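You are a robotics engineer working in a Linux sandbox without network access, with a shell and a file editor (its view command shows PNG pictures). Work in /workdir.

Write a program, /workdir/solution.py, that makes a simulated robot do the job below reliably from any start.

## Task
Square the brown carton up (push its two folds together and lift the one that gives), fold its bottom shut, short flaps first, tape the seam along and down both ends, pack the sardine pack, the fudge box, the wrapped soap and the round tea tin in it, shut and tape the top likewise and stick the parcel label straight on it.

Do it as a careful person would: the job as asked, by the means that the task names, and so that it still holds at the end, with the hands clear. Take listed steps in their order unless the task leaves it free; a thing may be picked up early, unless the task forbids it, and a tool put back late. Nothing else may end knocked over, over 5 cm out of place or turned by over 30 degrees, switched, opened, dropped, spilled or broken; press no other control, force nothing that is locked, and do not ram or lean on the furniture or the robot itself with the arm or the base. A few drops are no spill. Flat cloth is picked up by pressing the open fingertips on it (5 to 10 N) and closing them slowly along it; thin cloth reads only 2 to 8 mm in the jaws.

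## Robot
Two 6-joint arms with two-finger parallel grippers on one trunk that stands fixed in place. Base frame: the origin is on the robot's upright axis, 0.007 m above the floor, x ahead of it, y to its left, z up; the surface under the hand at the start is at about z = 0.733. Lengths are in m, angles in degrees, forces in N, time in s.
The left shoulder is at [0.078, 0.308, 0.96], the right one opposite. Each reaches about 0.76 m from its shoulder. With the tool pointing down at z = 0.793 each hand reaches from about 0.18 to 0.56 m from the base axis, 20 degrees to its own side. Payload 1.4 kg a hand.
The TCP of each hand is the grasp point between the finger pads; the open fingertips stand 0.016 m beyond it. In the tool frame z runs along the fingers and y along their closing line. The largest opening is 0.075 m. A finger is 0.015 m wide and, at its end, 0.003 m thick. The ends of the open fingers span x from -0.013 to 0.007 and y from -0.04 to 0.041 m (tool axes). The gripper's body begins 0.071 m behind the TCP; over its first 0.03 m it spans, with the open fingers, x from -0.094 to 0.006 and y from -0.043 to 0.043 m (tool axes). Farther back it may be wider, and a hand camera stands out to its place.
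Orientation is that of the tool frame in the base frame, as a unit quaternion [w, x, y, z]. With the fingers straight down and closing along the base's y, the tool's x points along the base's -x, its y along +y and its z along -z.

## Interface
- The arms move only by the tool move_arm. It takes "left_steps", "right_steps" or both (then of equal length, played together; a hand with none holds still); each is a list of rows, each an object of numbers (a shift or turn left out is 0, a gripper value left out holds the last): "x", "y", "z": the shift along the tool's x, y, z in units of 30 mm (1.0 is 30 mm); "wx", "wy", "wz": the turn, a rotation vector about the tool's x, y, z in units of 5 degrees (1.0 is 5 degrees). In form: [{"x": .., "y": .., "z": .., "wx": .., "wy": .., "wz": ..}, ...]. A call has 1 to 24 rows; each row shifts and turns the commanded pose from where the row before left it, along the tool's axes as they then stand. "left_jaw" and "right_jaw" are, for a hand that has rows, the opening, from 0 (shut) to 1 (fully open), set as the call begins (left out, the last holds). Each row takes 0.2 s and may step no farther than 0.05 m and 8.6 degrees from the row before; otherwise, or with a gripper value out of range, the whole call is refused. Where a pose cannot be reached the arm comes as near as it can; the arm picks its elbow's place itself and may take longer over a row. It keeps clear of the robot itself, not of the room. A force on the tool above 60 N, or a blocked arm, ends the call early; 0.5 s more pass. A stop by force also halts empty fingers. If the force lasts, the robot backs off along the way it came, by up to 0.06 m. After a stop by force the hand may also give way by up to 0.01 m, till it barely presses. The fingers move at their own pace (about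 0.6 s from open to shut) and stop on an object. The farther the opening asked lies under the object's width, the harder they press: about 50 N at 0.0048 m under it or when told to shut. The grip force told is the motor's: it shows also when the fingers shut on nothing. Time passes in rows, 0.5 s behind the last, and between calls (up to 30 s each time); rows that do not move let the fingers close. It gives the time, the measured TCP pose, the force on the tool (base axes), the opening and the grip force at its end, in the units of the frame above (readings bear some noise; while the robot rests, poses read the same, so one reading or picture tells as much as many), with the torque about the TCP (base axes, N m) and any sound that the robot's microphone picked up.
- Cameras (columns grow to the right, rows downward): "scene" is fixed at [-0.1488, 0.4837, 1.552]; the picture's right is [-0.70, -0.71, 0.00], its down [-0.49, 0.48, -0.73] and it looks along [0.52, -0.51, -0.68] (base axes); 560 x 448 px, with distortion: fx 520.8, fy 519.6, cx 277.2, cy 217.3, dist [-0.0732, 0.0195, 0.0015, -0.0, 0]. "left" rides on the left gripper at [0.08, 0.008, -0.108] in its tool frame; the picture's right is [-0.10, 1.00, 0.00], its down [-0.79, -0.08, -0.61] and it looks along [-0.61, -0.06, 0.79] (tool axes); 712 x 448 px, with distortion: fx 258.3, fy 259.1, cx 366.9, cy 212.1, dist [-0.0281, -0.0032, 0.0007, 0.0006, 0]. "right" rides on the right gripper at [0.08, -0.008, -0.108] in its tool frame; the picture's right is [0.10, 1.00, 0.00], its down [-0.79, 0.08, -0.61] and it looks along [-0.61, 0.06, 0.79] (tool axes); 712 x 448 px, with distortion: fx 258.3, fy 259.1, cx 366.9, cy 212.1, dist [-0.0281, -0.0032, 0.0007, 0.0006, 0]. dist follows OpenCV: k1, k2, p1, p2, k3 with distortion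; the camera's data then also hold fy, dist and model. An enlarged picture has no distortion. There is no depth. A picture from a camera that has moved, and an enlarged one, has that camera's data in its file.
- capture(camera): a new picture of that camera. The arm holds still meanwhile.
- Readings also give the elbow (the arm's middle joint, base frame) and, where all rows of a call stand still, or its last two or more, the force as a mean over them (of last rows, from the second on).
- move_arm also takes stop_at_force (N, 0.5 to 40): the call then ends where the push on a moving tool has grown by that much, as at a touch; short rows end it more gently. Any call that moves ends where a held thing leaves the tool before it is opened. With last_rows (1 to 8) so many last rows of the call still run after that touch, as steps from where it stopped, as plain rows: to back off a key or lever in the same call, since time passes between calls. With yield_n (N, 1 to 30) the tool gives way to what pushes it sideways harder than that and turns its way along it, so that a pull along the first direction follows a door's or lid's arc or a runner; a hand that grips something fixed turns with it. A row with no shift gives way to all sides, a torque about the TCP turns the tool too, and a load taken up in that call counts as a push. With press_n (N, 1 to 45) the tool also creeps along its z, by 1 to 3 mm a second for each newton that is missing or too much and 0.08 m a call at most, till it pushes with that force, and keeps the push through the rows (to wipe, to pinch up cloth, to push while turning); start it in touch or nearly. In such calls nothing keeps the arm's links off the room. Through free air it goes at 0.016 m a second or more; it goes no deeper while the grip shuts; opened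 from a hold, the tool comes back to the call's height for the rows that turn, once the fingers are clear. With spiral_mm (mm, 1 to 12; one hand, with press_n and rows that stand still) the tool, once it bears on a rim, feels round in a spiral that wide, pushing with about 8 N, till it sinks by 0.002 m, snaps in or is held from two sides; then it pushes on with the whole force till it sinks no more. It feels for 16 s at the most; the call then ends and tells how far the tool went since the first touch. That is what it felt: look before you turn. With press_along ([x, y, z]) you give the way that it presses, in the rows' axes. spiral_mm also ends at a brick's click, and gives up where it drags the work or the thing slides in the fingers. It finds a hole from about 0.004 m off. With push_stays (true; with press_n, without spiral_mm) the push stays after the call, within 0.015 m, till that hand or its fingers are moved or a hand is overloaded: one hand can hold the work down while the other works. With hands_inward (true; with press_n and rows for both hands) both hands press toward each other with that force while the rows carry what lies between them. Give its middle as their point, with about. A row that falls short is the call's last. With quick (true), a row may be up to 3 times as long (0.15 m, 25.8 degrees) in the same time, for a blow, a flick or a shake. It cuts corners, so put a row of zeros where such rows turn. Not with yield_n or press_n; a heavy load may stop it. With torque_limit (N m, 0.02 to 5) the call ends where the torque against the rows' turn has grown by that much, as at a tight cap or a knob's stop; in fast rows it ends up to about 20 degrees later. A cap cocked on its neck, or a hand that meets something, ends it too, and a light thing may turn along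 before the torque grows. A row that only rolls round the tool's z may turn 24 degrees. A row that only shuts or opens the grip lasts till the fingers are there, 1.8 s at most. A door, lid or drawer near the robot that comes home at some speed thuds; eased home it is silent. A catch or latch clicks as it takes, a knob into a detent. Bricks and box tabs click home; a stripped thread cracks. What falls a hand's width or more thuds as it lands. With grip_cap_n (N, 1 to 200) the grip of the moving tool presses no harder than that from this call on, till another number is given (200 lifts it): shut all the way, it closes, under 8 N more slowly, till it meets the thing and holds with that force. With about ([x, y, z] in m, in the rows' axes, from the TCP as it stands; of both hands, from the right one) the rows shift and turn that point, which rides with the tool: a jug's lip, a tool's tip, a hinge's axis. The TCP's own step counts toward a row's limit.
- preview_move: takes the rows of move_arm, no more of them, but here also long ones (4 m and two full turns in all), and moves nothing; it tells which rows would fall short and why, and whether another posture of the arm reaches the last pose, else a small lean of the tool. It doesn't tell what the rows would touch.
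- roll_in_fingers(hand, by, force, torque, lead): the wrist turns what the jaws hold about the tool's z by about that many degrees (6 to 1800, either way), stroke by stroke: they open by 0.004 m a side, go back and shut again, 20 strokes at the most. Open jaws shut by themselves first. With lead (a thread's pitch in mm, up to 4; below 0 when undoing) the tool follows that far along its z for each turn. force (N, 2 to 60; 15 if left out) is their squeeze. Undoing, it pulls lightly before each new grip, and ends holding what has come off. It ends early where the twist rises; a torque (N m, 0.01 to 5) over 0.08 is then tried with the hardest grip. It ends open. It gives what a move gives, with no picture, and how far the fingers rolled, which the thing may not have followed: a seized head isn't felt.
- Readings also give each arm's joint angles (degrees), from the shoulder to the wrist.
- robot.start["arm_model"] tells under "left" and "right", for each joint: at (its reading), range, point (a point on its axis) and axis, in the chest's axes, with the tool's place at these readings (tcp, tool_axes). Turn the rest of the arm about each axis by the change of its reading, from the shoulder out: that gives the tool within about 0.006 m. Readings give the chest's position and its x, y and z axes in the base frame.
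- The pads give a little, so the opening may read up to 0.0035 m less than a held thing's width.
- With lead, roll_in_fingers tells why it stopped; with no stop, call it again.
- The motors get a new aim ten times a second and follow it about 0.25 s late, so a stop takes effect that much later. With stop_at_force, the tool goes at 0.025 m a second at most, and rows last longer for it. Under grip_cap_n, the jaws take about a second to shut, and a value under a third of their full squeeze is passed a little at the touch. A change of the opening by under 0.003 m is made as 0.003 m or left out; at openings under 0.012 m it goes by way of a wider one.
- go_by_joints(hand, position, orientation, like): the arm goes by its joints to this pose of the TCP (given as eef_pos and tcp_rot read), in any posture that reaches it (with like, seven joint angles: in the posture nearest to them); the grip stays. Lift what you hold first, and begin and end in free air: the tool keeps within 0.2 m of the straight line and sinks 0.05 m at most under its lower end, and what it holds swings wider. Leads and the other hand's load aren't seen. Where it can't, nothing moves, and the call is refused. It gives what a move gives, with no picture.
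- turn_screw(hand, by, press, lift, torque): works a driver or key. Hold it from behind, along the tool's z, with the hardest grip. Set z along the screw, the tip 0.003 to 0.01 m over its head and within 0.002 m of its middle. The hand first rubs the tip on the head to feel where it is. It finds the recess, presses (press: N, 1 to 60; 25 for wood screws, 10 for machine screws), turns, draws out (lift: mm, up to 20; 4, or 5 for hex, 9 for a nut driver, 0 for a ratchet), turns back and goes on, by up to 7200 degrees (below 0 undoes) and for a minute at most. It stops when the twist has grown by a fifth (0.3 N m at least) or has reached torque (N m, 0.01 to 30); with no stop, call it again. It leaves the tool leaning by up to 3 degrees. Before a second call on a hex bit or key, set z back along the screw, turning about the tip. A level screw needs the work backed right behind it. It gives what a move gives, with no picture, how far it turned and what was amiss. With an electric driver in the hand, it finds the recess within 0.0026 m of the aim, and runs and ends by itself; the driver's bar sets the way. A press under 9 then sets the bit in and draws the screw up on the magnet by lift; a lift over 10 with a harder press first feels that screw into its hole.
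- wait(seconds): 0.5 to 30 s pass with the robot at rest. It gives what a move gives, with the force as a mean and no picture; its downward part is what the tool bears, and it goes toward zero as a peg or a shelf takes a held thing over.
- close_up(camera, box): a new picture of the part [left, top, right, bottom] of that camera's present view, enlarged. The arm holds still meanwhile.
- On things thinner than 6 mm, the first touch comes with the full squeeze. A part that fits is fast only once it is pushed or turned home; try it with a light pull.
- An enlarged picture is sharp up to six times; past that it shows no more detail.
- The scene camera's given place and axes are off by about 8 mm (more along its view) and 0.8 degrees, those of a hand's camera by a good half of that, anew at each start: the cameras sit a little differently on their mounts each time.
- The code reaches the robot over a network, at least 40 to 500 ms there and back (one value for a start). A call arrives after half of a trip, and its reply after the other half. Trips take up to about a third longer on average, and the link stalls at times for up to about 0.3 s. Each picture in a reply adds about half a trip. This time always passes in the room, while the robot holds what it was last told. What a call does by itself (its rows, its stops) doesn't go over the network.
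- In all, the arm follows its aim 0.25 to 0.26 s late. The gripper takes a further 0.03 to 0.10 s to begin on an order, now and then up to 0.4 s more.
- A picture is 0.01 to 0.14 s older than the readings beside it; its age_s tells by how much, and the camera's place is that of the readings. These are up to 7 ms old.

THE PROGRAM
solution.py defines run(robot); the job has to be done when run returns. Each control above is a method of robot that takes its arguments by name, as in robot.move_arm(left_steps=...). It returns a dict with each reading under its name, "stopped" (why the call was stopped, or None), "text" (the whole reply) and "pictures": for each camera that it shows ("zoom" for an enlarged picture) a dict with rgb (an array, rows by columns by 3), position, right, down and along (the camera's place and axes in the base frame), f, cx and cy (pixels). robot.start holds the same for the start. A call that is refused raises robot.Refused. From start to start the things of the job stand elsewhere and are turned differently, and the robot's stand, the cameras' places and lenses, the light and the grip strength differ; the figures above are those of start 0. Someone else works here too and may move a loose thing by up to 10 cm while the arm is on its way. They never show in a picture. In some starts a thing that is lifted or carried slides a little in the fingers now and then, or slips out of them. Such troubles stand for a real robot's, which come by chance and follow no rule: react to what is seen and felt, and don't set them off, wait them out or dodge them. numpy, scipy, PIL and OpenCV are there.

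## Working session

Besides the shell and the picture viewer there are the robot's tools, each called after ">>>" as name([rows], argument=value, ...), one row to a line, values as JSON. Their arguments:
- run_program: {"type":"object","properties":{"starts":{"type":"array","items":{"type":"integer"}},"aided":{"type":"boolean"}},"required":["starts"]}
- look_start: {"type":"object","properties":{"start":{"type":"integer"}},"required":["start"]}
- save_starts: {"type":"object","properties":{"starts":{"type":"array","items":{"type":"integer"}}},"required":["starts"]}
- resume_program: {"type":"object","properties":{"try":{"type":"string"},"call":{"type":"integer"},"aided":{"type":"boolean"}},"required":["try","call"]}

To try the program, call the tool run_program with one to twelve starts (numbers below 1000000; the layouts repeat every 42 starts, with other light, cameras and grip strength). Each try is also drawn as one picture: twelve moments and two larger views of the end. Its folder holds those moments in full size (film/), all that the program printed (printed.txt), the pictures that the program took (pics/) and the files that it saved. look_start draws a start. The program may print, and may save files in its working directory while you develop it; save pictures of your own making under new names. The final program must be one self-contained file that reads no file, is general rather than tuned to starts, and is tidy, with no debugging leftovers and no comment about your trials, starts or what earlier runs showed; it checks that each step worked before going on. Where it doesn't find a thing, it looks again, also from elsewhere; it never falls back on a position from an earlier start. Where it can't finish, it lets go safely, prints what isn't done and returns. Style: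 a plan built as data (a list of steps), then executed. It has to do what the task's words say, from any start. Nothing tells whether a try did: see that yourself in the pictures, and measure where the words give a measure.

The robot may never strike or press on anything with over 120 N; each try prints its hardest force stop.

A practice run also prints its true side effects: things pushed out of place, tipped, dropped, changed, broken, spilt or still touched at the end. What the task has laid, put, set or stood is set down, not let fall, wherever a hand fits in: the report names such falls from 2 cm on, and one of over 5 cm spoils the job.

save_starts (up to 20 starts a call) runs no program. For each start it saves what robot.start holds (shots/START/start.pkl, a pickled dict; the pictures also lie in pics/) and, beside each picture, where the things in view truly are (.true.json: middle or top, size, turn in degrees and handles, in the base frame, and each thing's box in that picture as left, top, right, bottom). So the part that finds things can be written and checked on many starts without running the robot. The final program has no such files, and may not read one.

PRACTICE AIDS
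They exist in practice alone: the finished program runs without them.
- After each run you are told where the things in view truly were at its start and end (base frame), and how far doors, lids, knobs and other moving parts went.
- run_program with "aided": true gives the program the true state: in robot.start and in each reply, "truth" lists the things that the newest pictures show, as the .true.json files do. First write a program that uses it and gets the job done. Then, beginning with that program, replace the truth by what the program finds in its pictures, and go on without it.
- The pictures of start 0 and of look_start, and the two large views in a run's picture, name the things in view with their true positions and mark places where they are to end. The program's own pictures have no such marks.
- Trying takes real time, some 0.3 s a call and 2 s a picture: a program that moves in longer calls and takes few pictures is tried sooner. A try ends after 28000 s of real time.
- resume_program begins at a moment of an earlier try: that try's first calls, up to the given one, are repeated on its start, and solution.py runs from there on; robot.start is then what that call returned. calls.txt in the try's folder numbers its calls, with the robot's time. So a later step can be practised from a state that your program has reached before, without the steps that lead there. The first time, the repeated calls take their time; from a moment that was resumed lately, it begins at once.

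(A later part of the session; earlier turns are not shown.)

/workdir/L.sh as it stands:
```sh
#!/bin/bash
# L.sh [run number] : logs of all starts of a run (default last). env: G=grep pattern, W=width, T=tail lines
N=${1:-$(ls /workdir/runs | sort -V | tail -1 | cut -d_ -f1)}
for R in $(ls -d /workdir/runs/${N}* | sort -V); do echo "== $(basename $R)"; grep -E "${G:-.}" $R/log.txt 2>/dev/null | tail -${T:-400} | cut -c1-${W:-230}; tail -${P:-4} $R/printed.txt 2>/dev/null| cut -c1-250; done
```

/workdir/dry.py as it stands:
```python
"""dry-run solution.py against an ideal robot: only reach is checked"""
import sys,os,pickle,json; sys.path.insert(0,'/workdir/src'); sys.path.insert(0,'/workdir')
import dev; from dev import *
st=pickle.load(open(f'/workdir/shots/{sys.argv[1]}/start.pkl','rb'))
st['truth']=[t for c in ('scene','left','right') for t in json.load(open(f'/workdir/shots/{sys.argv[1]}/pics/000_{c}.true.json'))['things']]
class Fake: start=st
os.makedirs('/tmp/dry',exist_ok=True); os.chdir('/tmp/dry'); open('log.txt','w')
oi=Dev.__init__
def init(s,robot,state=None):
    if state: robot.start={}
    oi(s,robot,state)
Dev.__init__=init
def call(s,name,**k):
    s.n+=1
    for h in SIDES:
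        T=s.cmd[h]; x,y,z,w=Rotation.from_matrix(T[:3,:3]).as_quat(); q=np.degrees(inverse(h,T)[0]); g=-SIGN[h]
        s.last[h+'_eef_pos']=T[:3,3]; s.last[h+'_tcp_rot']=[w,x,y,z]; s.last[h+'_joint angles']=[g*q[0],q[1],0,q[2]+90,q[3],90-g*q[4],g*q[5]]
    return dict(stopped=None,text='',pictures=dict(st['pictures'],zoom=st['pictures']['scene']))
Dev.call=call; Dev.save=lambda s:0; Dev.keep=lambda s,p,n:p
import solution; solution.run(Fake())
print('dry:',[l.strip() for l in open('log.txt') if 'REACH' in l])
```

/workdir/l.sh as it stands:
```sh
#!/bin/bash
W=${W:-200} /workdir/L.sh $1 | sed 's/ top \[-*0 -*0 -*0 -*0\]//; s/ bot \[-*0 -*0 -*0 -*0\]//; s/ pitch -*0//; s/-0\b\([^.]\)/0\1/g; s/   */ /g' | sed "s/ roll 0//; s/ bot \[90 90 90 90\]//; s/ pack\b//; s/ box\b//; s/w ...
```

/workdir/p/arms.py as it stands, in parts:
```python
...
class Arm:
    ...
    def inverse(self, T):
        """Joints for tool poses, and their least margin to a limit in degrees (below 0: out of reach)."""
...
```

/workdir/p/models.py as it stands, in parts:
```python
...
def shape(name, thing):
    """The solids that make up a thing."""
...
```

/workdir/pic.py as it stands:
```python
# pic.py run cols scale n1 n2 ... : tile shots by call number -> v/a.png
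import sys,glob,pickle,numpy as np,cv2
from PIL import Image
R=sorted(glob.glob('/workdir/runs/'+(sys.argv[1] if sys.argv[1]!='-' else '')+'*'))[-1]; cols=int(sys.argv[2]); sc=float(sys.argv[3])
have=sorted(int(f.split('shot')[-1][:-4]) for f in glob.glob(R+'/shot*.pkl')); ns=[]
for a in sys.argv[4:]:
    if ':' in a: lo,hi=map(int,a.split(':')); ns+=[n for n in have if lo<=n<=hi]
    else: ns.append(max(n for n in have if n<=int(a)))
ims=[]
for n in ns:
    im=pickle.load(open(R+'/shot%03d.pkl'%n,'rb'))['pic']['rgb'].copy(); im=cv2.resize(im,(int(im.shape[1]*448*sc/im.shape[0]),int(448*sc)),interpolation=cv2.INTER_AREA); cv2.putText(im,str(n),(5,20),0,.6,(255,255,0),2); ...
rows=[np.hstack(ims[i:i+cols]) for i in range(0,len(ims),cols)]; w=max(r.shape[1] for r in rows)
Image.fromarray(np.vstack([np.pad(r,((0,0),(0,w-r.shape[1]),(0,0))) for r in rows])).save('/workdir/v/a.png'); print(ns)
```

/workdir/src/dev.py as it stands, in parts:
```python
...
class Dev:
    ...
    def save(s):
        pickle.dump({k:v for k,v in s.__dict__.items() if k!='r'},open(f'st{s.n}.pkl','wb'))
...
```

```bash
cd /workdir; cat p/planner.py p/mover.py
```

```text
from rig import *

# ---------------------------------------------------------------- planning moves

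# One moment of a move: a pose for each candidate, the jaws' opening, the solids to keep off,
# those that the fingertips may touch, balls that cover what is held, and the other arm's joints.
Stage = namedtuple("Stage", "poses opening solids touched held other", defaults=((), np.zeros((0, 4)), None))
Choice = namedtuple("Choice", "cost side poses index")


def tool_turns():
    """An even spread of tool orientations, from level to straight down."""
    n = np.arange(160) + 0.5
    z = 0.05 - 1.05 * n / len(n)
    ways = np.c_[np.sqrt(1 - z * z) * np.cos(2.39996 * n), np.sqrt(1 - z * z) * np.sin(2.39996 * n), z]
    return (axes(ways, X)[:, None] @ rot(Z, np.arange(0, 360, 20))).reshape(-1, 3, 3)


ANY_TURN = tool_turns()


def tip_at(point, R):
    """Tool poses that put the fingertips at the point."""
    return pose(point - R @ TIP, R)


def balls_round(solids, frame):
    """Balls that roughly cover solids, in the given frame."""
    balls = []
    for solid in moved(inv(frame), solids):
        r = max(min(solid.half), 0.008)
        inside = np.maximum(np.array(solid.half) - r, 0) * (1 if solid.sides == 4 else 0.8)
        centres = grid(*[np.linspace(-h, h, int(2 * h / (r + 0.025)) + 2) if h > 0.005 else [0] for h in inside])
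        balls.append(np.c_[apply(solid.pose, centres), np.full(len(centres), r)])
    return np.concatenate(balls)


def viewpoints(side, target, distances, elevations):
    """Tool poses whose camera sees the target just beyond the fingertips."""
    far, around, down, roll = grid(distances, range(0, 360, 15), elevations, range(0, 360, 20)).T
    looking = rot(Z, around) @ rot(Y, down + 90)
    return pose(target - far[:, None] * looking[:, :, 2], looking @ rot(Z, roll) @ rot(X, -18)) @ inv(MOUNT[side])


def stacked(stages):
    return np.array(np.broadcast_arrays(*[np.reshape(stage.poses, (-1, 4, 4)) for stage in stages]))


def cheapest(choices):
    return min(choices, key=lambda choice: choice[0])


class Planner(Rig):
    """Knows where the things are, and finds postures and ways that keep off them."""

    def __init__(self, robot):
        super().__init__(robot)
        self.table, self.things = 0.74, {}

    def solids(self, *but):
        return [solid for name, thing in self.things.items() if name not in but for solid in shape(name, thing)]

    def cramp(self, side, Q, stage, room=None):
        """How much each ball of the arm lacks of its clearance at each joint vector: 0 for nothing, 1 at a touch."""
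        hand = np.vstack(hand_parts(stage.opening) + [stage.held])
        centres, radii = self.arms[side].balls(Q, hand)
        behind = np.ones(len(radii))
        behind[:len(hand)] = np.r_[TIP[2] - hand[:len(hand) - len(stage.held), 2], np.full(len(stage.held), 0.009)]
        want = np.clip(0.3 * behind, 0.004, 0.022) if room is None else np.full(len(radii), room)
        firm = (behind > 0.01) | (room is not None)
        lack = np.maximum(1 - (centres[..., 2] - radii - self.table - 1.5 * (room or 0)) / want, 0) * firm
        lack = np.maximum(lack, 1.2 - off_trunk(side, Q - self.arms[side].offsets, hand) / 0.024)
        flat = centres.reshape(-1, len(radii), 3)
        middles = flat.mean(0)
        sweep = np.linalg.norm(flat - middles, axis=2).max(0) + radii + want
        for solids, counted in ((stage.solids, True), (stage.touched, firm)):
            for solid in solids:
                near = np.flatnonzero((distance(middles, solid) < sweep) & counted)
                if len(near):
                    lack[..., near] = np.maximum(lack[..., near], 1 - (distance(centres[..., near, :], solid) - radii[near]) / want[near])
        big = np.flatnonzero((radii > 0.0075) | (behind < 0.005))
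        own = big[big < len(hand)]
        upper = carry(self.arms[side].frames(Q)[1], np.outer([0, 0.06, 0.12, 0.18], [0, 0, 1, 0]))
        pole = SHOULDER[side] + np.outer([-0.09, -0.04, 0.02], Z)
        for others, size in ((upper, 0.045), (pole, 0.062)):
            apart = np.linalg.norm(centres[..., own, None, :] - others[..., None, :, :], axis=-1).min(-1) - radii[own] - size
            lack[..., own] = np.maximum(lack[..., own], 1.5 - apart / 0.03)
        if stage.other is not None:
            other = OTHER[side]
            others, sizes = self.arms[other].balls(stage.other, np.vstack(hand_parts(self.opening(other)) + [self.load[other].balls]))
            mine = centres[..., big, :]
            apart = np.sqrt(np.maximum((mine ** 2).sum(-1)[..., None] + (others ** 2).sum(-1) - 2 * mine @ others.T, 0))
            lack[..., big] = np.maximum(lack[..., big], 1 - ((apart - sizes).min(-1) - radii[big]) / 0.03)
        return lack

    def rate(self, side, stages, prefer=0.0, stay=0.01, slack=np.inf):
        """What each candidate costs in reach and clearance; those that cannot come within slack of the best get no cost."""
        Q, margin = self.arms[side].inverse(stacked(stages))
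        margin = np.minimum(margin, 84 - np.degrees(np.abs(Q[..., 4]))).min(0)
        cost = prefer + 2 * np.maximum(0, 1 - margin / 20) ** 2 + (12 - margin) * (margin < 2) + stay * ((Q[0] - self.aim[side]) ** 2).sum(-1)
        cost = cost + 10 * (np.abs(np.diff(Q, axis=0)) > 2.2).any((0, 2))
        order, total = np.argsort(cost), np.full(len(cost), np.inf)
        for first in range(0, min(len(order), 1500), 150):
            batch = order[first:first + 150]
            if first and cost[batch[0]] > min(total.min() + slack, cost.min() + 10):
                break
            lack = np.array([self.cramp(side, q[batch], stage).max(-1) for q, stage in zip(Q, stages)])
            total[batch] = cost[batch] + 4 * lack.max(0) ** 2
            if total[batch].min() == total.min():  #D
                n = total[batch].argmin()  #D
                self.why = (side, round(total.min(), 2), "margin", round(margin[batch[n]]), "lack", lack[:, n].round(1), "q", np.degrees(Q[0, batch[n]]).round())  #D
        return total

    def choose(self, side, stages, prefer=0.0, stay=0.01):
        """The candidate that is best within reach and clear of things at all stages."""
        total = self.rate(side, stages, prefer, stay, -0.2)
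        WHYS[total.min()] = self.why  #D
        return Choice(total.min(), side, stacked(stages)[:, total.argmin()], total.argmin())

    def route(self, side, goal, stage):
        """Joint vectors, a row apart, along a smooth way to the goal that keeps off everything."""
        start, chance = self.aim[side], np.random.default_rng(int(10 * self.reply["time"]))

        def ways(bows, count):
            u = (0.5 - 0.5 * np.cos(np.linspace(0, math.pi, count)))[:, None]
            return start + u * (goal - start) + np.hstack([9 * u * (1 - u) ** 3, 16 * (u - u * u) ** 2, 9 * u ** 3 * (1 - u)]) @ bows

        ends = self.cramp(side, np.array([start, goal]), stage, 0.03)
        ends = np.maximum(ends, np.minimum(0.3, ends.max(1, keepdims=True)))
        places = self.arms[side].forward(np.array([start, goal]))[:, :3, 3]

        def costs(bows):
            Q = ways(bows, 26)[:, 1:-1]
            away = np.linalg.norm(self.arms[side].forward(Q)[..., None, :3, 3] - places, axis=-1)
            lack = np.maximum(self.cramp(side, Q, stage, 0.03) - (ends * np.clip(1.1 - away[..., None] / 0.15, 0, 1)).max(-2), 0).max(-1)
            low = np.minimum(np.maximum(self.arms[side].limits()[0] + 0.1, [-3, -1.3, -1.2, -3, -1.3, -3]), np.minimum(start, goal))
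            high = np.maximum(np.minimum(self.arms[side].limits()[1] - 0.1, [3, 3, 3, 3, 1.3, 3]), np.maximum(start, goal))
            beyond = np.maximum(0, np.maximum(low - Q, Q - high)).sum((1, 2))
            length = np.linalg.norm(np.diff(Q, axis=1) * [1, 1, 1, 0.5, 0.5, 0.3], axis=2).sum(1)
            return 5 * (lack ** 2).sum(1) + 20 * beyond, length, lack.max(1)

        raised = np.array([[0, -0.3, 0, 0.3, 0, 0], [0, 0, -0.3, 0.3, 0, 0], [0, -0.3, -0.1, 0, 0, 0], [0, -0.3, 0.15, 0, 0, 0]])
        bows = np.concatenate([np.zeros((1, 3, 6))] + [raised[:, None] * np.array(shares)[:, None] * size for size in (0.4, 1, 1.8)
                                                       for shares in ((1, 0, 0), (0, 0, 1), (0.8, 0, 0.8))])
        for width in (0.3, 0.2, 0.4, 0.15, 0.3, 0.1, 0.15, 0.07, 0.05, 0.03):
            harm, length, worst = costs(bows)
            order = np.argsort(harm + length)
            best = bows[order[0]]
            if harm[order[0]] < 0.1:
                break
            noise = chance.normal(size=(50, 3, 6)) * width * chance.uniform(0.1, 1, (50, 3, 1))
            bows = np.concatenate([bows[order[:5]], bows[order[np.arange(50) % 5]] * chance.uniform(0.8, 1.1, (50, 1, 1)) + noise])
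        if harm[order[0]] > 0.3:  #D
            log("   route", side, "harm", harm[order[0]], "worst", worst[order[0]], "ends", ends, "length", length[order[0]])  #D
        if worst[order[0]] > 0.9:
            raise Failed(f"the {side} arm has no free way")
        Q = ways(best, 100)
        far, turned = gap(self.arms[side].forward(Q[:-1]), self.arms[side].forward(Q[1:]))
        rows = np.r_[0, np.cumsum(np.max([far / 0.04, turned / 7, np.abs(np.diff(Q, axis=0)).max(1) / 0.17], 0))]
        at = np.linspace(0, rows[-1], int(rows[-1]) + 2)[1:]
        return np.transpose([np.interp(np.r_[at[:-1], rows[-1] - min(0.3, 0.3 * rows[-1]), rows[-1]], rows, column) for column in Q.T])

    def go(self, side, goal, opening=None, but=()):
        """Take a hand through free air to a pose."""
        widest = max(self.opening(side), opening or 0)
        stage = Stage(goal, widest, self.solids(*but), (), self.load[side].balls, self.joints(OTHER[side]))
        self.bias[side] = np.zeros(6)
        self.play({side: self.route(side, self.arms[side].inverse(goal)[0], stage)}, jaws=None if opening is None else {side: opening})
        if not self.load[side].weight:
            self.learn_friction(side)

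    def drawn_back(self, side, start, up):
        """A pose this much higher that the hand can go straight to."""
        steps = np.c_[grid((-0.06, -0.03, 0, 0.03, 0.06), (-0.06, -0.03, 0, 0.03, 0.06)), np.full(25, up)]
        stages = [Stage(pose(share * steps) @ start, self.opening(side), (), self.solids(), self.load[side].balls, self.joints(OTHER[side]))
                  for share in (0.3, 0.6, 1)]
        return self.choose(side, stages, 5 * np.hypot(*steps[:, :2].T)).poses[-1]

    def lookout(self, side, target, far=0.42, aside=0.3):
        """Take a hand out of the other's way, to where its camera sees the target."""
        poses = viewpoints(side, target, far * np.array([0.7, 0.85, 1, 1.15, 1.3]), (35, 45, 55, 65, 75))
        eyes = (poses @ MOUNT[side])[:, :3, 3] - target
        prefer = (30 * (np.linalg.norm(eyes, axis=1) - far) ** 2 + 4 * (unit(eyes)[:, 2] - 0.75) ** 2
                  + 60 * np.maximum(0, aside - SIGN[side] * (poses[:, 1, 3] - target[1])) ** 2
                  + 200 * np.maximum(0, self.table + 0.24 - poses[:, 2, 3]) ** 2 + 200 * np.maximum(0, 0.15 - poses[:, 0, 3]) ** 2)
        Q, margin = self.arms[side].inverse(poses)
        fair = margin > min(0, margin.max() - 5)
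        poses, prefer = poses[fair], prefer[fair]
        parts = self.arms[side].balls(Q[fair], hand_parts(0)[3])[0] - target
        prefer += np.maximum(0, 1 - np.linalg.norm(np.cross(parts, unit(self.scene["position"] - target)), axis=2) / 0.2).mean(1) * 3
        stage = Stage(poses, OPEN, self.solids(), other=self.joints(OTHER[side]))
        self.go(side, self.choose(side, [stage], prefer, 0.03).poses[0])
from handler import *

# ---------------------------------------------------------------- picking and placing the goods

SQUEEZE = {"sardine pack": 16, "fudge box": 8, "wrapped soap": 12, "tea tin": 14, "tape gun": 200}

# Where the jaws take the gun's handle, in the gun's frame.
GUN_HOLD = pose([-0.186, 0.031, 0])

# A thing to be moved: the grips that will do and the level frames where it may end, each with their costs;
# the height to come down from; and the solids that hem the hand in there, which has to be put up with.
Errand = namedtuple("Errand", "name grips prefer goals costs rise fence", defaults=(None, None, 0.06, []))


def level_frames(name, thing):
    """Frames where a thing is held, with z up and y along a way in which the jaws may close on it; and its half sizes in them."""
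    if name == "tape gun":
        return (thing.pose @ GUN_HOLD)[None], np.array([0.06, 0.011, 0.029])
    solid = shape(name, thing)[0]
    up = int(np.abs(solid.pose[2, :3]).argmax())
    across, along = sorted(set(range(3)) - {up}, key=lambda k: solid.half[k])
    yaws = np.arange(0, 360, 20) if solid.sides > 4 and up == 2 else heading(solid.pose[:3, along]) + np.array([0, 180])
    return pose(solid.pose[:3, 3], rot(Z, yaws)), solid.half[[along, across, up]]


def grips_on(half):
    """Tool poses in the level frame of a thing with these half sizes, and what each costs."""
    tilt, off = grid(range(-48, 49, 6), (0, -0.25, 0.25) if half[0] > 0.03 else [0]).T
    turns = rot(Y, 180 + tilt)
    height = np.maximum(half[2] - 0.022, 0.005 - half[2] + 0.008 * np.abs(turns[:, 2]).sum(1))
    return tip_at(np.outer(off * half[0], X) + np.outer(height, Z) + 0.008 * turns[:, :, 2], turns), (tilt / 45) ** 2 + np.abs(off)


class Mover(Handler):
    """Moves the goods from place to place."""

    def close_look(self, side, name):
        """Find a thing afresh in a hand's camera and the scene's. Gives whether it lies about where it was."""
        thing = self.things[name]
        views = self.look((side, "scene"), corners(shape(name, thing)).mean(0) + 0.15 * grid((-1, 1), (-1, 1), [0]))
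        seen = self.find_near(name, views)
        peek("seen", self, name, views, seen)  #D
        if seen.score < SEEN:
            self.things[name] = self.hunt(name)
            return False
        slip = offset(views[0].eye, seen.fit.eyes[0])
        near = apply(views[0].eye @ inv(nudge(0.6 * slip)) @ inv(views[0].eye), seen.thing.pose[:3, 3])
        self.things[name] = seen.thing._replace(pose=pose(np.r_[near[:2], seen.thing.pose[2, 3]], seen.thing.pose[:3, :3]))
        return astray(name, thing, seen.thing) < 0.012

    def pick_plan(self, side, errand):
        """The best way for a hand to take a thing so that it can also put it at one of the goals, if there are any."""
        name, grips, prefer = errand[:3]
        frames, half = level_frames(name, self.things[name])
        if errand.goals is not None:
            pairs = (errand.goals @ grips[:, None]).reshape(-1, 4, 4)
            placing = self.rate(side, self.put_stages(errand, pairs, 2 * half[1]), np.add.outer(prefer, errand.costs).ravel(), 0, 3)
            prefer = np.minimum(placing.reshape(len(grips), -1).min(1), 99) - bool(errand.fence) * min(placing.min(), DOABLE)
        lean, twist = grid((0, -9, 9), (0, -8, 8) if name == "tape gun" else [0]).T
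        leans = pose(np.outer(0.0006 * np.abs(lean), Z), rot(Z, twist) @ rot(X, lean))
        poses = ((frames @ leans[:, None]).reshape(-1, 4, 4) @ grips[:, None]).reshape(-1, 4, 4)
        prefer = np.add.outer(prefer, np.repeat(np.abs(lean) / 6 + np.abs(twist) / 10, len(frames))).ravel()
        opening = min(OPEN, 2 * half[1] + 0.024)
        choice = self.choose(side, [Stage(pose(0.045 * Z) @ poses @ pose(-0.025 * Z), opening, self.solids()), Stage(poses, opening, self.solids(name))], prefer)
        return choice.cost, choice, grips[choice.index // (len(leans) * len(frames))], frames[choice.index % len(frames)], opening

    def put_stages(self, errand, poses, width):
        return [Stage(pose(up * Z) @ poses, width + 0.008, errand.fence or self.solids(errand.name)) for up in (errand.rise, errand.rise / 2, 0)]

    def push_free(self, name):
        """Push a good that the jaws cannot get round to where there is more room."""
        solids, ways = shape(name, self.things[name]), rot(Z, np.arange(0, 360, 20)) @ X

        def plan(n):
            line = [*solids[0].pose[:2, 3], self.table + 0.013] - np.outer(np.arange(0, 0.09, 0.002), ways[n])
            behind = tip_at(line[(distance(line, solids[0]) > 0.014).argmax()], ANY_TURN)
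            stages = [Stage(pose(0.02 * Z) @ behind @ pose(-0.03 * Z), 0, self.solids()), Stage(behind, 0, self.solids()),
                      Stage(pose(0.064 * ways[n]) @ behind, 0, self.solids(name))]
            choice = cheapest(self.choose(side, stages, 1 + ANY_TURN[:, 2, 2]) for side in SIDES)
            return choice.cost, choice

        choice = cheapest_of(self.crowding(pose(0.05 * ways), solids, self.solids(name), 0.055, 0.03), plan, 8)[1]
        log("   push", name, why(choice), mm(choice.poses[2][:3, 3] - choice.poses[1][:3, 3]))  #D
        self.make_way(choice)
        self.come_to([choice])
        self.creep({choice.side: choice.poses[1]}, 0.004, 2, 4, speed=0.04)
        self.move({choice.side: choice.poses[2]}, GENTLY)
        self.move({choice.side: self.drawn_back(choice.side, choice.poses[2], 0.07)}, 0.06)
        self.close_look(choice.side, name)

    def take(self, errand, sides=SIDES):
        """Pick a thing up with the hand that is best for the errand. Gives that hand."""
        name = errand.name
        for left in range(5)[::-1]:
            cost, choice, grip, frame, opening = cheapest(self.pick_plan(side, errand) for side in sides)
            log("   pick", name, why(choice))  #D
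            if cost > 1.5 * FAIR and sides == SIDES and left > 2:
                self.push_free(name)
                continue
            side = choice.side
            self.make_way(choice)
            self.come_to([choice], [opening])
            if self.close_look(side, name):
                break
        else:
            raise Failed(f"the {name} does not stay where it was seen")
        frames, half = level_frames(name, self.things[name])
        found = frames[gap(frames, frame)[1].argmin()]
        goal = found @ inv(frame) @ choice.poses[1]
        self.creep({side: pose(0.034 * Z) @ goal}, 0.002, 2, speed=0.08)
        self.creep({side: goal}, 0.003, 3, 4, speed=0.035)
        if np.linalg.norm(self.lag(side) / [0.016, 0.016, 0.008]) > 1:
            log("   lag", mm(self.lag(side)), self.effort(side).round(), mm(self.point(side) - self.table * Z))  #D
            raise Failed(f"the fingers met something on their way to the {name}")
        if abs(self.grip(side, 0, SQUEEZE[name]) - 2 * half[1]) > 0.011:
            raise Failed(f"the jaws missed the {name}")
        log("   gripped", name, mm(self.opening(side)), mm(2 * half[1]), self.reply[side + "_gripper_force"])  #D
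        self.hold(side, name, self.things[name]._replace(pose=inv(found @ grip) @ self.things[name].pose), grip)
        self.move({side: self.drawn_back(side, goal, 0.07)}, 0.06)
        log("   lifted", mm(self.opening(side)), self.reply[side + "_gripper_force"])  #D
        self.check_held(side)
        return side

    def put_plan(self, side, errand):
        return self.choose(side, self.put_stages(errand, errand.goals @ self.load[side].grip, self.opening(side)), errand.costs)

    def put(self, side, errand):
        """Set what the hand holds down at the best of the errand's goals."""
        choice, width = self.put_plan(side, errand), self.opening(side)
        log("   put", errand.name, why(choice), mm(errand.goals[choice.index][:3, 3]))  #D
        self.make_way(choice)
        self.come_to([choice], [None])
        for up in (*np.linspace(errand.rise, 0.016, int(errand.rise / 0.035) + 1)[1:], 0):
            if up:
                self.creep({side: pose(up * Z) @ choice.poses[2]}, 0.003, 2, 4, {side: Z}, speed=0.06)
            else:
                self.move({side: choice.poses[2]}, GENTLY, push={side: -2.5 * Z})
            log("     down", mm(up), mm(self.lag(side)), self.effort(side).round())  #D
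            if self.lag(side)[2] < (-0.009 if up else -0.016) or self.opening(side) < 0.012:
                self.move({side: choice.poses[0]}, 0.08)
                raise Failed(f"the {errand.name} did not get down to its place")
        self.release(side, width + 0.009)
        self.move({side: choice.poses[1::-1]}, 0.08, grip_cap_n=200)

    def free_spots(self, name, thing, keep_off=(), handy=1.0):
        """Level frames for a thing on the table, and what each costs for lack of room and for being unhandy for the right arm."""
        half = level_frames(name, thing)[1]
        x, y, yaw = grid(np.arange(0.2, 0.6, 0.025), np.arange(-0.6, 0.45, 0.025), range(0, 180, 45)).T
        spots = pose(np.c_[x, y, np.full(len(x), self.table + half[2])], rot(Z, yaw))
        left, right = (np.hypot(x - SHOULDER[side][0], y - SHOULDER[side][1]) for side in SIDES)
        own = left if thing.pose[1, 3] > -0.1 else right
        cost = self.crowding(spots, [Solid(pose(), half)], self.solids(name) + list(keep_off), 0.055, 0.01) + 2 * np.hypot(x - thing.pose[0, 3], y - thing.pose[1, 3])
        cost += handy * np.clip((right - 0.42) / 0.04, 0, 1.5) ** 2 + (np.maximum(0, np.abs(own - 0.34) - 0.1) / 0.03) ** 2 + (np.maximum(0, 0.28 - x) / 0.03) ** 2
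        best = np.argsort(cost)[:200]
        spots = np.array([spots[best], spots[best] @ turn(Z, 180)])
        taking = self.rate("right", [Stage(spots @ pose((0.025 - half[2]) * Z, rot(Y, 162)), OPEN, self.solids(name, *["carton"] * bool(keep_off)))], stay=0)
        cost = cost[best] + handy * np.minimum(taking.reshape(2, -1).min(0) / FAIR, 1)
        best = np.argsort(cost)[:30]
        return np.concatenate(spots[:, best]), np.tile(cost[best] - cost.min(), 2)

    def shift_aside(self, name, keep_off=(), handy=1.0):
        thing = self.things[name]
        errand = Errand(name, *grips_on(level_frames(name, thing)[1]), *self.free_spots(name, thing, keep_off, handy))
        side = self.take(errand)
        self.put(side, errand)
        self.close_look(side, name)

    def make_room(self, zone, *keep_off):
        """Move the goods that reach into a solid out of it."""
        for name in GOODS:
            balls = balls_round(shape(name, self.things[name]), pose())
            if (distance(balls[:, :3], zone) < balls[:, 3]).any():
                self.shift_aside(name, [solid._replace(half=np.subtract(solid.half, 0.02)) for solid in (zone, *keep_off)])
                self.step_back()
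```

```bash
cd /workdir; ./l.sh 083 | grep -v " roll " | tail -70; ls runs/083_start3 | grep -v shot | grep -v "^o" | head -30; ls runs/083_start3/film
```

```text
== 083_start3
940 begin 07:39:51 (/workdir/runs/082_start3/ck0940.pkl 2)
940 pick tape gun ((r 0.8))
946 seen tape gun 0.74/0.74 168 [496 -828 33] -1 ERR [-3 -6 5] -0.8 []
950 gripped tape gun 22 22 57.7
954 held tape gun 0.743 75 [-2 0 -2] [1 -2 0] (ERR [-2 -4 4] roller [-2 -5 1])
957 seen carton 0.85/0.85 338 [382 -219 52] yaw 124 c 90 top [87 50 87 51] ERR [0 -2 0] -0.2 [0 -1 0 -1 -1 0 0 0 0]
957 tape ((r 0.8) (l 0.1) (l 1.1))
965 held tape gun 0.558 173 [4 -1 2] [0 3 0] (ERR [0 -2 -1] roller [-1 -2 -1])
968 seen carton 0.92/0.92 189 [382 -216 51] yaw 124 c 90 top [87 49 87 51] ERR [1 0 -1] -0.3 [0 -1 -1 -1 -1 0 0 0 0]
968 tape ((r 1.2) (l 0) (l 1.1))
975 held tape gun 0.534 164 [-1 -1 1] [0 0 1] (ERR [1 -2 0] roller [-1 -2 0])
977 strain left:(135 22) 7
980 seen carton 0.94/0.94 154 [382 -216 50] yaw 124 c 90 top [89 89 90 89] ERR [1 1 -1] -0.3 [0 -1 -1 0 -2 0 0 0 0]
992 rips 5 of 3
1008 rips 7 of 7
1013 seen carton 0.79/0.79 217 [382 -219 52] yaw 124 c 90 top [90 90 90 90] ERR [1 -2 0] -0.3 [0 0 0 0 0 0 0 0 0]
1013 second ((l 1.1))
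1018 strain left:(172 28) 5
1021 seen carton 0.76/0.76 157 [382 -217 51] yaw 124 pitch 1 c 90 top [90 90 90 90] ERR [0 0 0] 0 [0 0 0 0 0 0 0 0 0]
1033 rips 5 of 5
1043 rips 4 of 3
1050 rips 1 of 0
1051 cut TRUE [381 -216 51] yaw 124 c 90 top [90 90 90 90]
1053 (eased [-3 -67 7]) TRUE [381 -216 51] yaw 124 c 90 top [90 90 90 90]
1055 (up [5 -68 8]) TRUE [376 -212 51] yaw 124 c 90 top [90 90 90 90]
1056 STEP 20 tape | sim 1384 wall 490 cpu 5
1059 held tape gun 0.577 206 [-2 0 -1] [-1 -1 0] (ERR [3 -1 0] roller [1 1 -5])
1059 put tape gun ((r 2.1)) [304 -790 771]
1065 down 0 [0 -1 -2] [0 0 -4]
1070 seen tape gun 0.77/0.77 86 [490 -821 31] 0 ERR [0 -6 3] -0.7 []
1070 gun is off by 24 8.76
1070 STEP 21 return_gun | sim 1403 wall 513 cpu 6
1076 seen carton 0.72/0.72 258 [388 -146 52] yaw 131 c 90 top [90 90 90 90] ERR [-1 -3 0] -0.2 [0 0 0 0 0 0 0 0 0]
1076 label way ((left 7.79 margin 5 lack [1.2 0.8 0.3 0 0 1.2 1.1 1 0] q [-37 43 46 -70 -1 -95]))
1076 shift ((l 0.1) (r 0.4)) [410 -260] 123
1082 seen carton 0.73/0.73 202 [390 -143 51] yaw 131 c 90 top [90 90 90 90] ERR [1 -1 0] -0.5 [0 0 0 0 0 0 0 0 0]
1086 ([388 -146 52] (([-6 -2 -1] [7 -9 0]) ([4 -3 0] [-7 7 0]))) TRUE [389 -142 52] yaw 131 c 90 top [90 90 90 90]
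1089 ([388 -146 64] (([-1 0 -1] [6 -7 2]) ([5 -3 0] [-6 7 0]))) TRUE [386 -142 52] yaw 131 c 90 top [90 90 90 90]
1092 ([410 -260 64] (([0 -1 -1] [5 -9 1]) ([6 -4 -1] [-5 7 1]))) TRUE [406 -255 52] yaw 124 c 90 top [90 90 90 90]
1095 ([410 -260 52] (([-1 6 -11] [7 -11 -2]) ([-3 -3 -9] [-4 9 -3]))) TRUE [411 -260 52] yaw 126 c 90 top [90 90 90 90]
1102 seen carton 0.73/0.73 305 [411 -262 52] yaw 125 c 90 top [90 90 90 90] ERR [0 -2 0] -0.4 [0 0 0 0 0 0 0 0 0]
1106 seen feeder 0.67/0.67 273 [539 -77 74] -22 ERR [2 1 -1] -0.4 []
1106 label way ((left 2.7 margin 19 lack [0 0 0 0 0 0.7 0.6 0.3 0] q [-45 41 47 -66 21 -98]))
1115 pinched 0
1117 0 TRUE label [517 -67 156] -22 tilt 35
1117 STEP 22 take_label | sim 1466 wall 574 cpu 13
1120 seen carton 0.77/0.77 158 [410 -262 52] yaw 125 c 90 top [90 90 90 90] ERR [0 -2 0] -0.4 [0 0 0 0 0 0 0 0 0]
1120 stick ((l 2.3) (r 0))
1126 ([36 0 59] [411 -262 846]) TRUE label [414 -266 144] -54 tilt 23
1129 ([38 0 28] [411 -262 846]) TRUE label [414 -266 118] -54 tilt 17
1132 ([44 1 14] [411 -262 846]) TRUE label [410 -262 111] -55 tilt 0
1136 ([42 1 13] [411 -262 846]) TRUE label [411 -264 113] -54 tilt 0
1148 out TRUE label [410 -261 104] -54 tilt 0
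1175 end TRUE label [410 -261 104] -54 tilt 0
1175 STEP 23 stick_label | sim 1539 wall 657 cpu 14
calls.txt
ck1056.pkl
ck1070.pkl
ck1117.pkl
ck1175.pkl
film
film.png
log.txt
pics
printed.txt
solution.py
00_927s.png
01_1034s.png
02_1088s.png
03_1208s.png
04_1276s.png
05_1376s.png
06_1378s.png
07_1404s.png
08_1424s.png
09_1433s.png
10_1436s.png
11_1540s.png
```

```bash
cd /workdir; python3 pic.py 083 3 0.8 1051 1053 1055 1116 1117 1148 1173:1175
```

```text
[1051, 1053, 1055, 1114, 1117, 1148, 1173, 1174, 1175]
```

View /workdir/v/a.png

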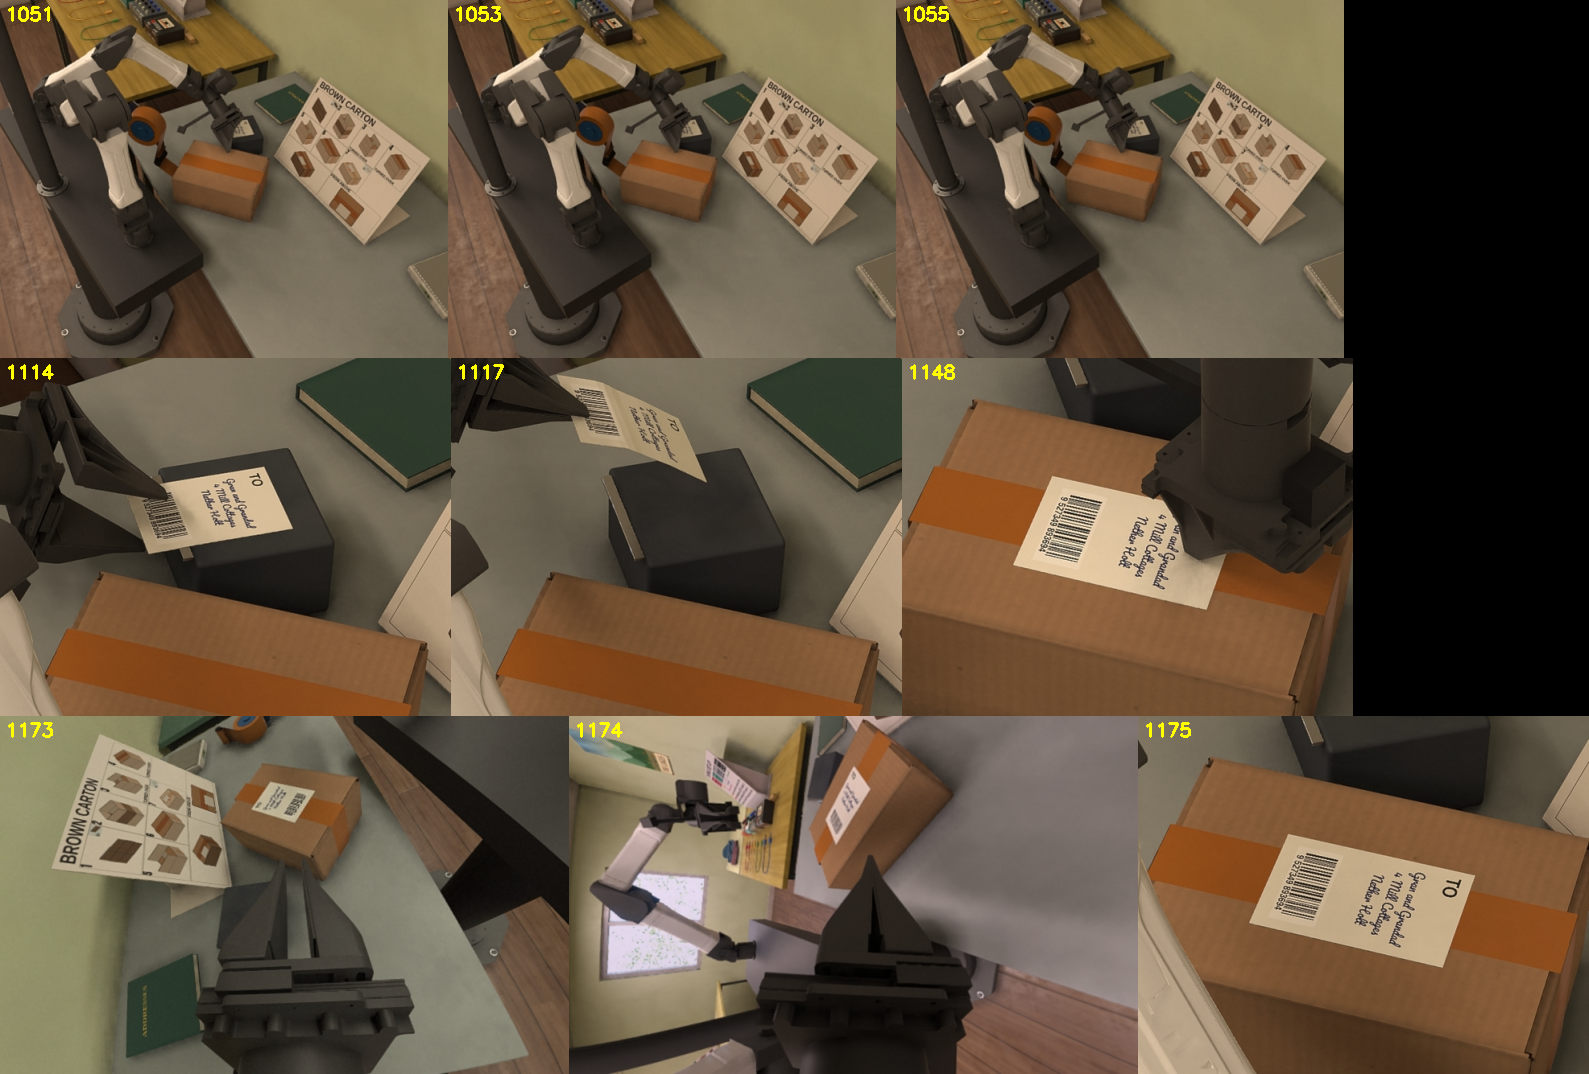

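```bash
cd /workdir; cat p/arms.py; grep -n "" runs/083_start3/calls.txt | sed -n '1014,1020p;1050,1058p' | cut -c1-250; cat t/dry.py | tail -30
```

```text
from geometry import *

# ---------------------------------------------------------------- the robot's build

SIDES = ("left", "right")
SIGN = {"left": 1.0, "right": -1.0}
OTHER = {"left": "right", "right": "left"}

# Joint vectors are in radians: base yaw, three pitches, wrist yaw, roll; all right-handed,
# and zero with the upper arm upright and the rest pointing ahead.
UPPER, FORE, FORE_UP, WRIST, HAND, HAND_SIDE = 0.264, 0.245, 0.06, 0.074, 0.1663, 0.044
LINKS = pose([[0, 0, 0], [0.02, 0, 0], [0, 0, UPPER], [FORE, 0, FORE_UP], [WRIST, 0, 0], [0, 0, 0]])
JOINT_AXES = (2, 1, 1, 1, 2, 0)
TOOL = pose([HAND, 0, -HAND_SIDE], np.column_stack([-Z, Y, X]))
SHOULDER = {side: np.array([0.06, 0.3 * SIGN[side], 0.96]) for side in SIDES}
LOW = {"left": np.radians([-173, -88, -88, -88, -88, -118]), "right": np.radians([-148, -88, -88, -88, -88, -118])}
HIGH = {"left": np.radians([148, 118, 85, 88, 88, 118]), "right": np.radians([173, 118, 85, 88, 88, 118])}
STIFFNESS = np.array([80.0, 80, 80, 10, 10, 10])
FRICTION = np.radians([0.4, 1.0, 1.0, 1.2, 1.2, 1.2])
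MOUNT = {side: pose([0.08, 0.008 * s, -0.108], axes([-0.61, -0.06 * s, 0.79], [-0.1 * s, 1, 0])) for side, s in SIGN.items()}
TRUE_AT = np.radians([0, 10, 16, 64, 0, 0])
TIP = np.array([-0.003, 0.0, 0.016])
ARM_BALLS = {1: np.array([(0, 0, 0.13, 0.042), (0, 0, 0.2, 0.042)]),
             2: np.array([(0, 0, 0, 0.055), (0.06, 0, 0.06, 0.045), (0.12, 0, 0.06, 0.038), (0.18, 0, 0.06, 0.038)]),
             3: np.array([(0, 0, 0, 0.045), (0.03, 0, 0.05, 0.035), (0.074, 0, 0.06, 0.037)])}
TRUNK = [Solid(pose([0, 0, 0.82]), (0.165, 0.42, 0.036)), Solid(pose([-0.05, 0, 1.2]), (0.05, 0.1, 0.4))]


def hand_parts(opening):
    """Balls (x, y, z, radius) in the tool frame that cover the two fingers, the body, the motor and the camera."""
    finger = []
    for s in (0.0, 0.2, 0.45, 0.7, 0.95):
        r = 0.0015 + 0.011 * s
        finger += [(x, opening / 2 + r, 0.0145 - 0.078 * s, r) for x in np.linspace(0.005 - r, r - 0.010 - 0.078 * s, 2 + (s > 0.5))]
    return [np.array(finger), np.array(finger) * [1, -1, 1, 1],
            grid((-0.008, -0.044, -0.080), (-0.029, 0.029), [-0.085], [0.016]),
            grid([-0.044], [0], (-0.12, -0.15, -0.175), [0.032]),
            np.vstack([grid((0.005, 0.023, 0.041, 0.059), [0], [-0.122], [0.008]), (0.088, 0, -0.118, 0.018)])]


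def carry(T, balls):
    """Centres of balls that ride on one pose or many."""
    return balls[:, :3] @ np.swapaxes(T[..., :3, :3], -1, -2) + T[..., None, :3, 3]


class Arm:
    """An arm's geometry. Its trim holds the offsets of its joints, and nudges of its camera and of its stand.

    The stand is placed so that the offsets leave the TCP where it is read in the posture TRUE_AT.
    Joint vectors, poses and trims may be single or come in arrays."""

    def __init__(self, side, trim=np.zeros(18)):
        self.side, self.offsets, self.mount = side, trim[..., :6], MOUNT[side] @ nudge(trim[..., 6:12])
        self.stand = pose(SHOULDER[side])
        read, bare = (self.forward(q)[..., :3, 3] for q in (TRUE_AT, TRUE_AT + self.offsets))
        self.stand = pose(read) @ nudge(trim[..., 12:]) @ pose(-bare) @ self.stand

    def frames(self, q):
        """Frames of the six links and of the tool."""
        q = np.asarray(q)
        T, frames, cos, sin = self.stand, [], np.cos(q), np.sin(q)
        for n, k in enumerate(JOINT_AXES):
            M = LINKS[n] + np.zeros(q.shape[:-1] + (1, 1))
            i, j = (k + 1) % 3, (k + 2) % 3
            M[..., i, i], M[..., j, j], M[..., j, i], M[..., i, j] = cos[..., n], cos[..., n], sin[..., n], -sin[..., n]
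            T = T @ M
            frames.append(T)
        return frames + [T @ TOOL]

    def forward(self, q):
        return self.frames(q)[-1]

    def jacobian(self, q, point):
        """How a point of the tool shifts with each joint."""
        frames = self.frames(q)
        w = np.stack([F[..., :3, k] for F, k in zip(frames, JOINT_AXES)], -1)
        return np.cross(w, apply(frames[-1], point)[..., None] - np.stack([F[..., :3, 3] for F in frames[:6]], -1), axis=-2)

    def inverse(self, T):
        """Joints for tool poses, and their least margin to a limit in degrees (below 0: out of reach)."""
        T = inv(self.stand) @ T
        x, y, z = (np.moveaxis(T[..., :3, k], -1, 0) for k in range(3))
        w = np.moveaxis(apply(T, [-HAND_SIDE, 0, -HAND]), -1, 0)
        q1 = np.arctan2(w[1], w[0])
        c, s = np.cos(q1), np.sin(q1)
        pitch = np.arctan2(-z[2], c * z[0] + s * z[1])
        q5 = np.arcsin(np.clip(c * z[1] - s * z[0], -1, 1))
        r = np.hypot(w[0], w[1]) - 0.02 - WRIST * np.cos(pitch)
        h = w[2] + WRIST * np.sin(pitch)
        fore, d = math.hypot(FORE, FORE_UP), np.hypot(r, h)
        bend = np.arccos(np.clip((d * d - UPPER ** 2 - fore ** 2) / (2 * UPPER * fore), -1, 1))
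        q2 = np.arctan2(r, h) - np.arctan2(fore * np.sin(bend), UPPER + fore * np.cos(bend))
        q3 = bend - math.pi / 2 + math.atan2(FORE_UP, FORE)
        q4 = wrap(pitch - q2 - q3, 2 * math.pi)
        up = np.array([c * np.sin(pitch), s * np.sin(pitch), np.cos(pitch)])
        q = np.stack([q1, q2, q3, q4, q5, np.arctan2((up * y).sum(0), -(up * x).sum(0))], -1)
        low, high = self.limits()
        return q, np.minimum(np.degrees(np.minimum(q - low, high - q).min(-1)), 500 * (UPPER + fore - d))

    def limits(self):
        return LOW[self.side] + np.maximum(self.offsets, 0), HIGH[self.side] + np.minimum(self.offsets, 0)

    def balls(self, q, hand):
        """Centres and radii of the balls that cover the arm, after those of its hand."""
        frames = self.frames(q)
        groups = [(frames[6], hand)] + [(frames[k], balls) for k, balls in ARM_BALLS.items()]
        return np.concatenate([carry(*group) for group in groups], -2), np.concatenate([balls[:, 3] for _, balls in groups])

    def lumps(self, q, opening, own_camera):
        """Convex groups of balls that hide things from a camera."""
        frames = self.frames(q)
        parts = hand_parts(opening)
        parts[:3] = [part * [1, 1, 1, 0] + np.c_[0 * r, 0.3 * r * np.sign(part[:, 1]), 0 * r, 1.3 * r] for part in parts[:3] for r in [part[:, 3]]]
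        groups = [(frames[6], part) for part in parts[:4 if own_camera else 5]]
        groups += [(frames[0], np.array([(0, 0, -0.1, 0.05), (0.01, 0, 0, 0.055)])), (frames[2], ARM_BALLS[2]),
                   (frames[1], np.array([(0, 0, 0, 0.045), (0, 0, UPPER, 0.045)])), (frames[3], ARM_BALLS[3])]
        return [(carry(*group), group[1][:, 3] + (0.003 if own_camera else 0.01)) for group in groups]


AS_READ = {side: Arm(side) for side in SIDES}


def off_trunk(side, Q, hand):
    """How far each ball of an arm is from the trunk, as the robot itself reckons it from these joint readings."""
    centres, radii = AS_READ[side].balls(Q, hand)
    return np.min([distance(centres, solid) for solid in TRUNK], 0) - radii


def admissible(side, Q, opening):
    """The nearest joint vectors that the robot will take as a command."""
    for _ in range(2):
        room = off_trunk(side, Q[:, None] + 0.001 * np.eye(7, 6), np.vstack(hand_parts(opening))).min(-1)
        slope = (room[:, :6] - room[:, 6:]) / 0.001
        Q = Q + slope * np.clip(0.006 - room[:, 6:], 0, 0.02) / ((slope ** 2).sum(1, keepdims=True) + 0.001)
    least = np.maximum(LOW[side], np.radians([-180, -90, -74, -90, -86, -120]))
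    return np.clip(Q, least + 0.02, HIGH[side] - [0.02, 0.02, 0.02, 0.02, 0.05, 0.02])
1014:1014 1334.3 s move_arm
1015:1015 1335.2 s move_arm
1016:1016 1336.0 s move_arm
1017:1017 1337.7 s move_arm
1018:1018 1339.3 s move_arm
1019:1019 1339.5 s capture
1020:1020 1339.7 s capture
1050:1050 1375.9 s move_arm
1051:1051 1376.0 s capture
1052:1052 1378.0 s move_arm
1053:1053 1378.1 s capture
1054:1054 1379.8 s move_arm
1055:1055 1380.0 s capture
1056:1056 1384.2 s move_arm
1057:1057 1384.4 s capture
1058:1058 1384.7 s capture
from survey import *
import copy
LAY=pickle.load(open('/workdir/t/lay.pkl','rb')); st=pickle.load(open('/workdir/shots/9/start.pkl','rb'))
def make(cls,n):
    class Fake:
        start=st; Refused=KeyError; t=0
        def move_arm(s,**k):
            s.t+=.7+.2*max([len(b) for a,b in k.items() if 'steps' in a]+[0]); r=dict(j.reply,stopped=None,text='',time=s.t)
            for h in SIDES:
                T=AS_READ[h].forward(j.aim[h]); r[h+'_eef_pos']=T[:3,3]; r[h+'_tcp_rot']=np.roll(Rotation.from_matrix(T[:3,:3]).as_quat(),1)
                if h+'_jaw' in k: r[h+'_grip_width']=max(k[h+'_jaw']*.075,getattr(j,'fake_width',.003))
            return r
        wait=move_arm
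    class Dry(cls):
        def shoot(s,*a,**k): pass
        look=shoot
        def watch(s,*g,**k):
            if g: s.things['carton']=g[0]
            return s.carton
        def close_look(s,side,name): j.fake_width=2*GOODS[name][1][1] if name in GOODS else .022; return True
        def review(s): pass
        def check_held(s,side): pass
        def pinch(s,*a): j.fake_width=.003; cls.pinch(s,*a)
    j=Dry(Fake()); j.table,j.things=copy.deepcopy(LAY[n]); j.home=dict(j.things)
    feet=corners([s for s in j.solids() if s.colour]); j.free=cv2.convexHull(feet[feet[:,2]<j.table+.02,:2].astype(np.float32))[:,0].astype(float)
    j.step_back(); return j
def from_ck(cls,path):
    j=make(cls,3)
    with open('/workdir/runs/'+path,'rb') as f: pickle.load(f); d=pickle.load(f)[0]
    j.__dict__.update(d); return j
```

```bash
cd /workdir; cat > t/q1.py <<'E'
import sys; sys.path.insert(0,'/workdir/p')
from labeller import *
import pickle,glob
for n in (1013,1019,1021,1051,1053,1055,1057):
    try: d=pickle.load(open(f'runs/083_start3/shot{n}.pkl','rb'))
    except Exception as e: print(n,'none'); continue
    r=d['last']; print(n,r['left_eef_pos'],r['left_joint angles'],r['left_contact_force'],r['left_moment'],r['left_grip_width'])
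f=open('runs/083_start3/ck1056.pkl','rb'); pickle.load(f); d=pickle.load(f)[0]
print(np.degrees(AS_READ['left'].inverse(d['sent']['left'])[0]), d['reply']['left_joint angles'], np.degrees(d['friction']['left']), np.degrees(d['friction']['right']))
E
python3 t/q1.py; cat runs/083_start3/printed.txt | tail -5
```

```text
1013 [0.3383, -0.1559, 0.9301] [58.4, 43.1, 0.0, 59.1, 48.0, 90.2, 3.0] [1.1, -0.5, -4.1] [-0.1, 0.02, -0.03] 0.0748
1019 [0.4314, -0.1647, 0.8534] [38.2, 57.8, 0.0, 70.3, 4.3, 46.3, 39.1] [2.2, -0.3, 20.4] [-0.17, 0.13, -0.11] 0.0
1021 [0.4314, -0.1647, 0.8534] [38.2, 57.8, 0.0, 70.3, 4.3, 46.3, 39.1] [2.2, -0.3, 20.4] [-0.17, 0.13, -0.11] 0.0
1051 [0.4312, -0.1648, 0.8532] [38.3, 57.8, 0.0, 70.3, 4.3, 46.3, 39.3] [0.6, -0.6, 22.2] [-0.12, -0.04, 0.04] 0.0
1053 [0.4342, -0.1682, 0.866] [38.2, 57.1, 0.0, 70.0, 3.2, 45.6, 39.9] [2.9, -0.8, -0.9] [0.18, -0.03, 0.04] 0.0
1055 [0.4313, -0.1621, 0.8681] [38.0, 56.7, 0.0, 68.3, 9.2, 45.9, 39.7] [0.2, -1.7, -7.5] [-0.03, -0.15, 0.0] 0.0
1057 [0.3, 0.1595, 1.0784] [-7.5, -2.9, 0.0, 121.3, 69.5, 17.0, 63.4] [4.5, 3.6, 1.3] [0.17, -0.15, -0.03] 0.0
[  8.208  -3.579  32.541  70.134 -74.533 -63.424] [-7.5, -2.9, 0.0, 121.3, 69.5, 17.0, 63.4] [0.522 0.793 1.081 1.338 1.255 0.781] [0.529 1.023 1.289 1.174 0.872 1.294]
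```

```bash
cd /workdir; python3 - <<'E'
import pickle,cv2,numpy as np
from PIL import Image
a=pickle.load(open('runs/083_start3/shot1019.pkl','rb'))['pic']['rgb'][60:260,260:480]
b=pickle.load(open('runs/083_start3/shot1021.pkl','rb'))['pic']['rgb']
c=pickle.load(open('runs/083_start3/shot1055.pkl','rb'))['pic']['rgb'][120:230,220:350]
ims=[cv2.resize(i,(int(i.shape[1]*560/i.shape[0]),560),interpolation=cv2.INTER_CUBIC) for i in (a,b,c)]
Image.fromarray(np.hstack(ims)).save('v/a.png')
E
```

```text
(no output)
```

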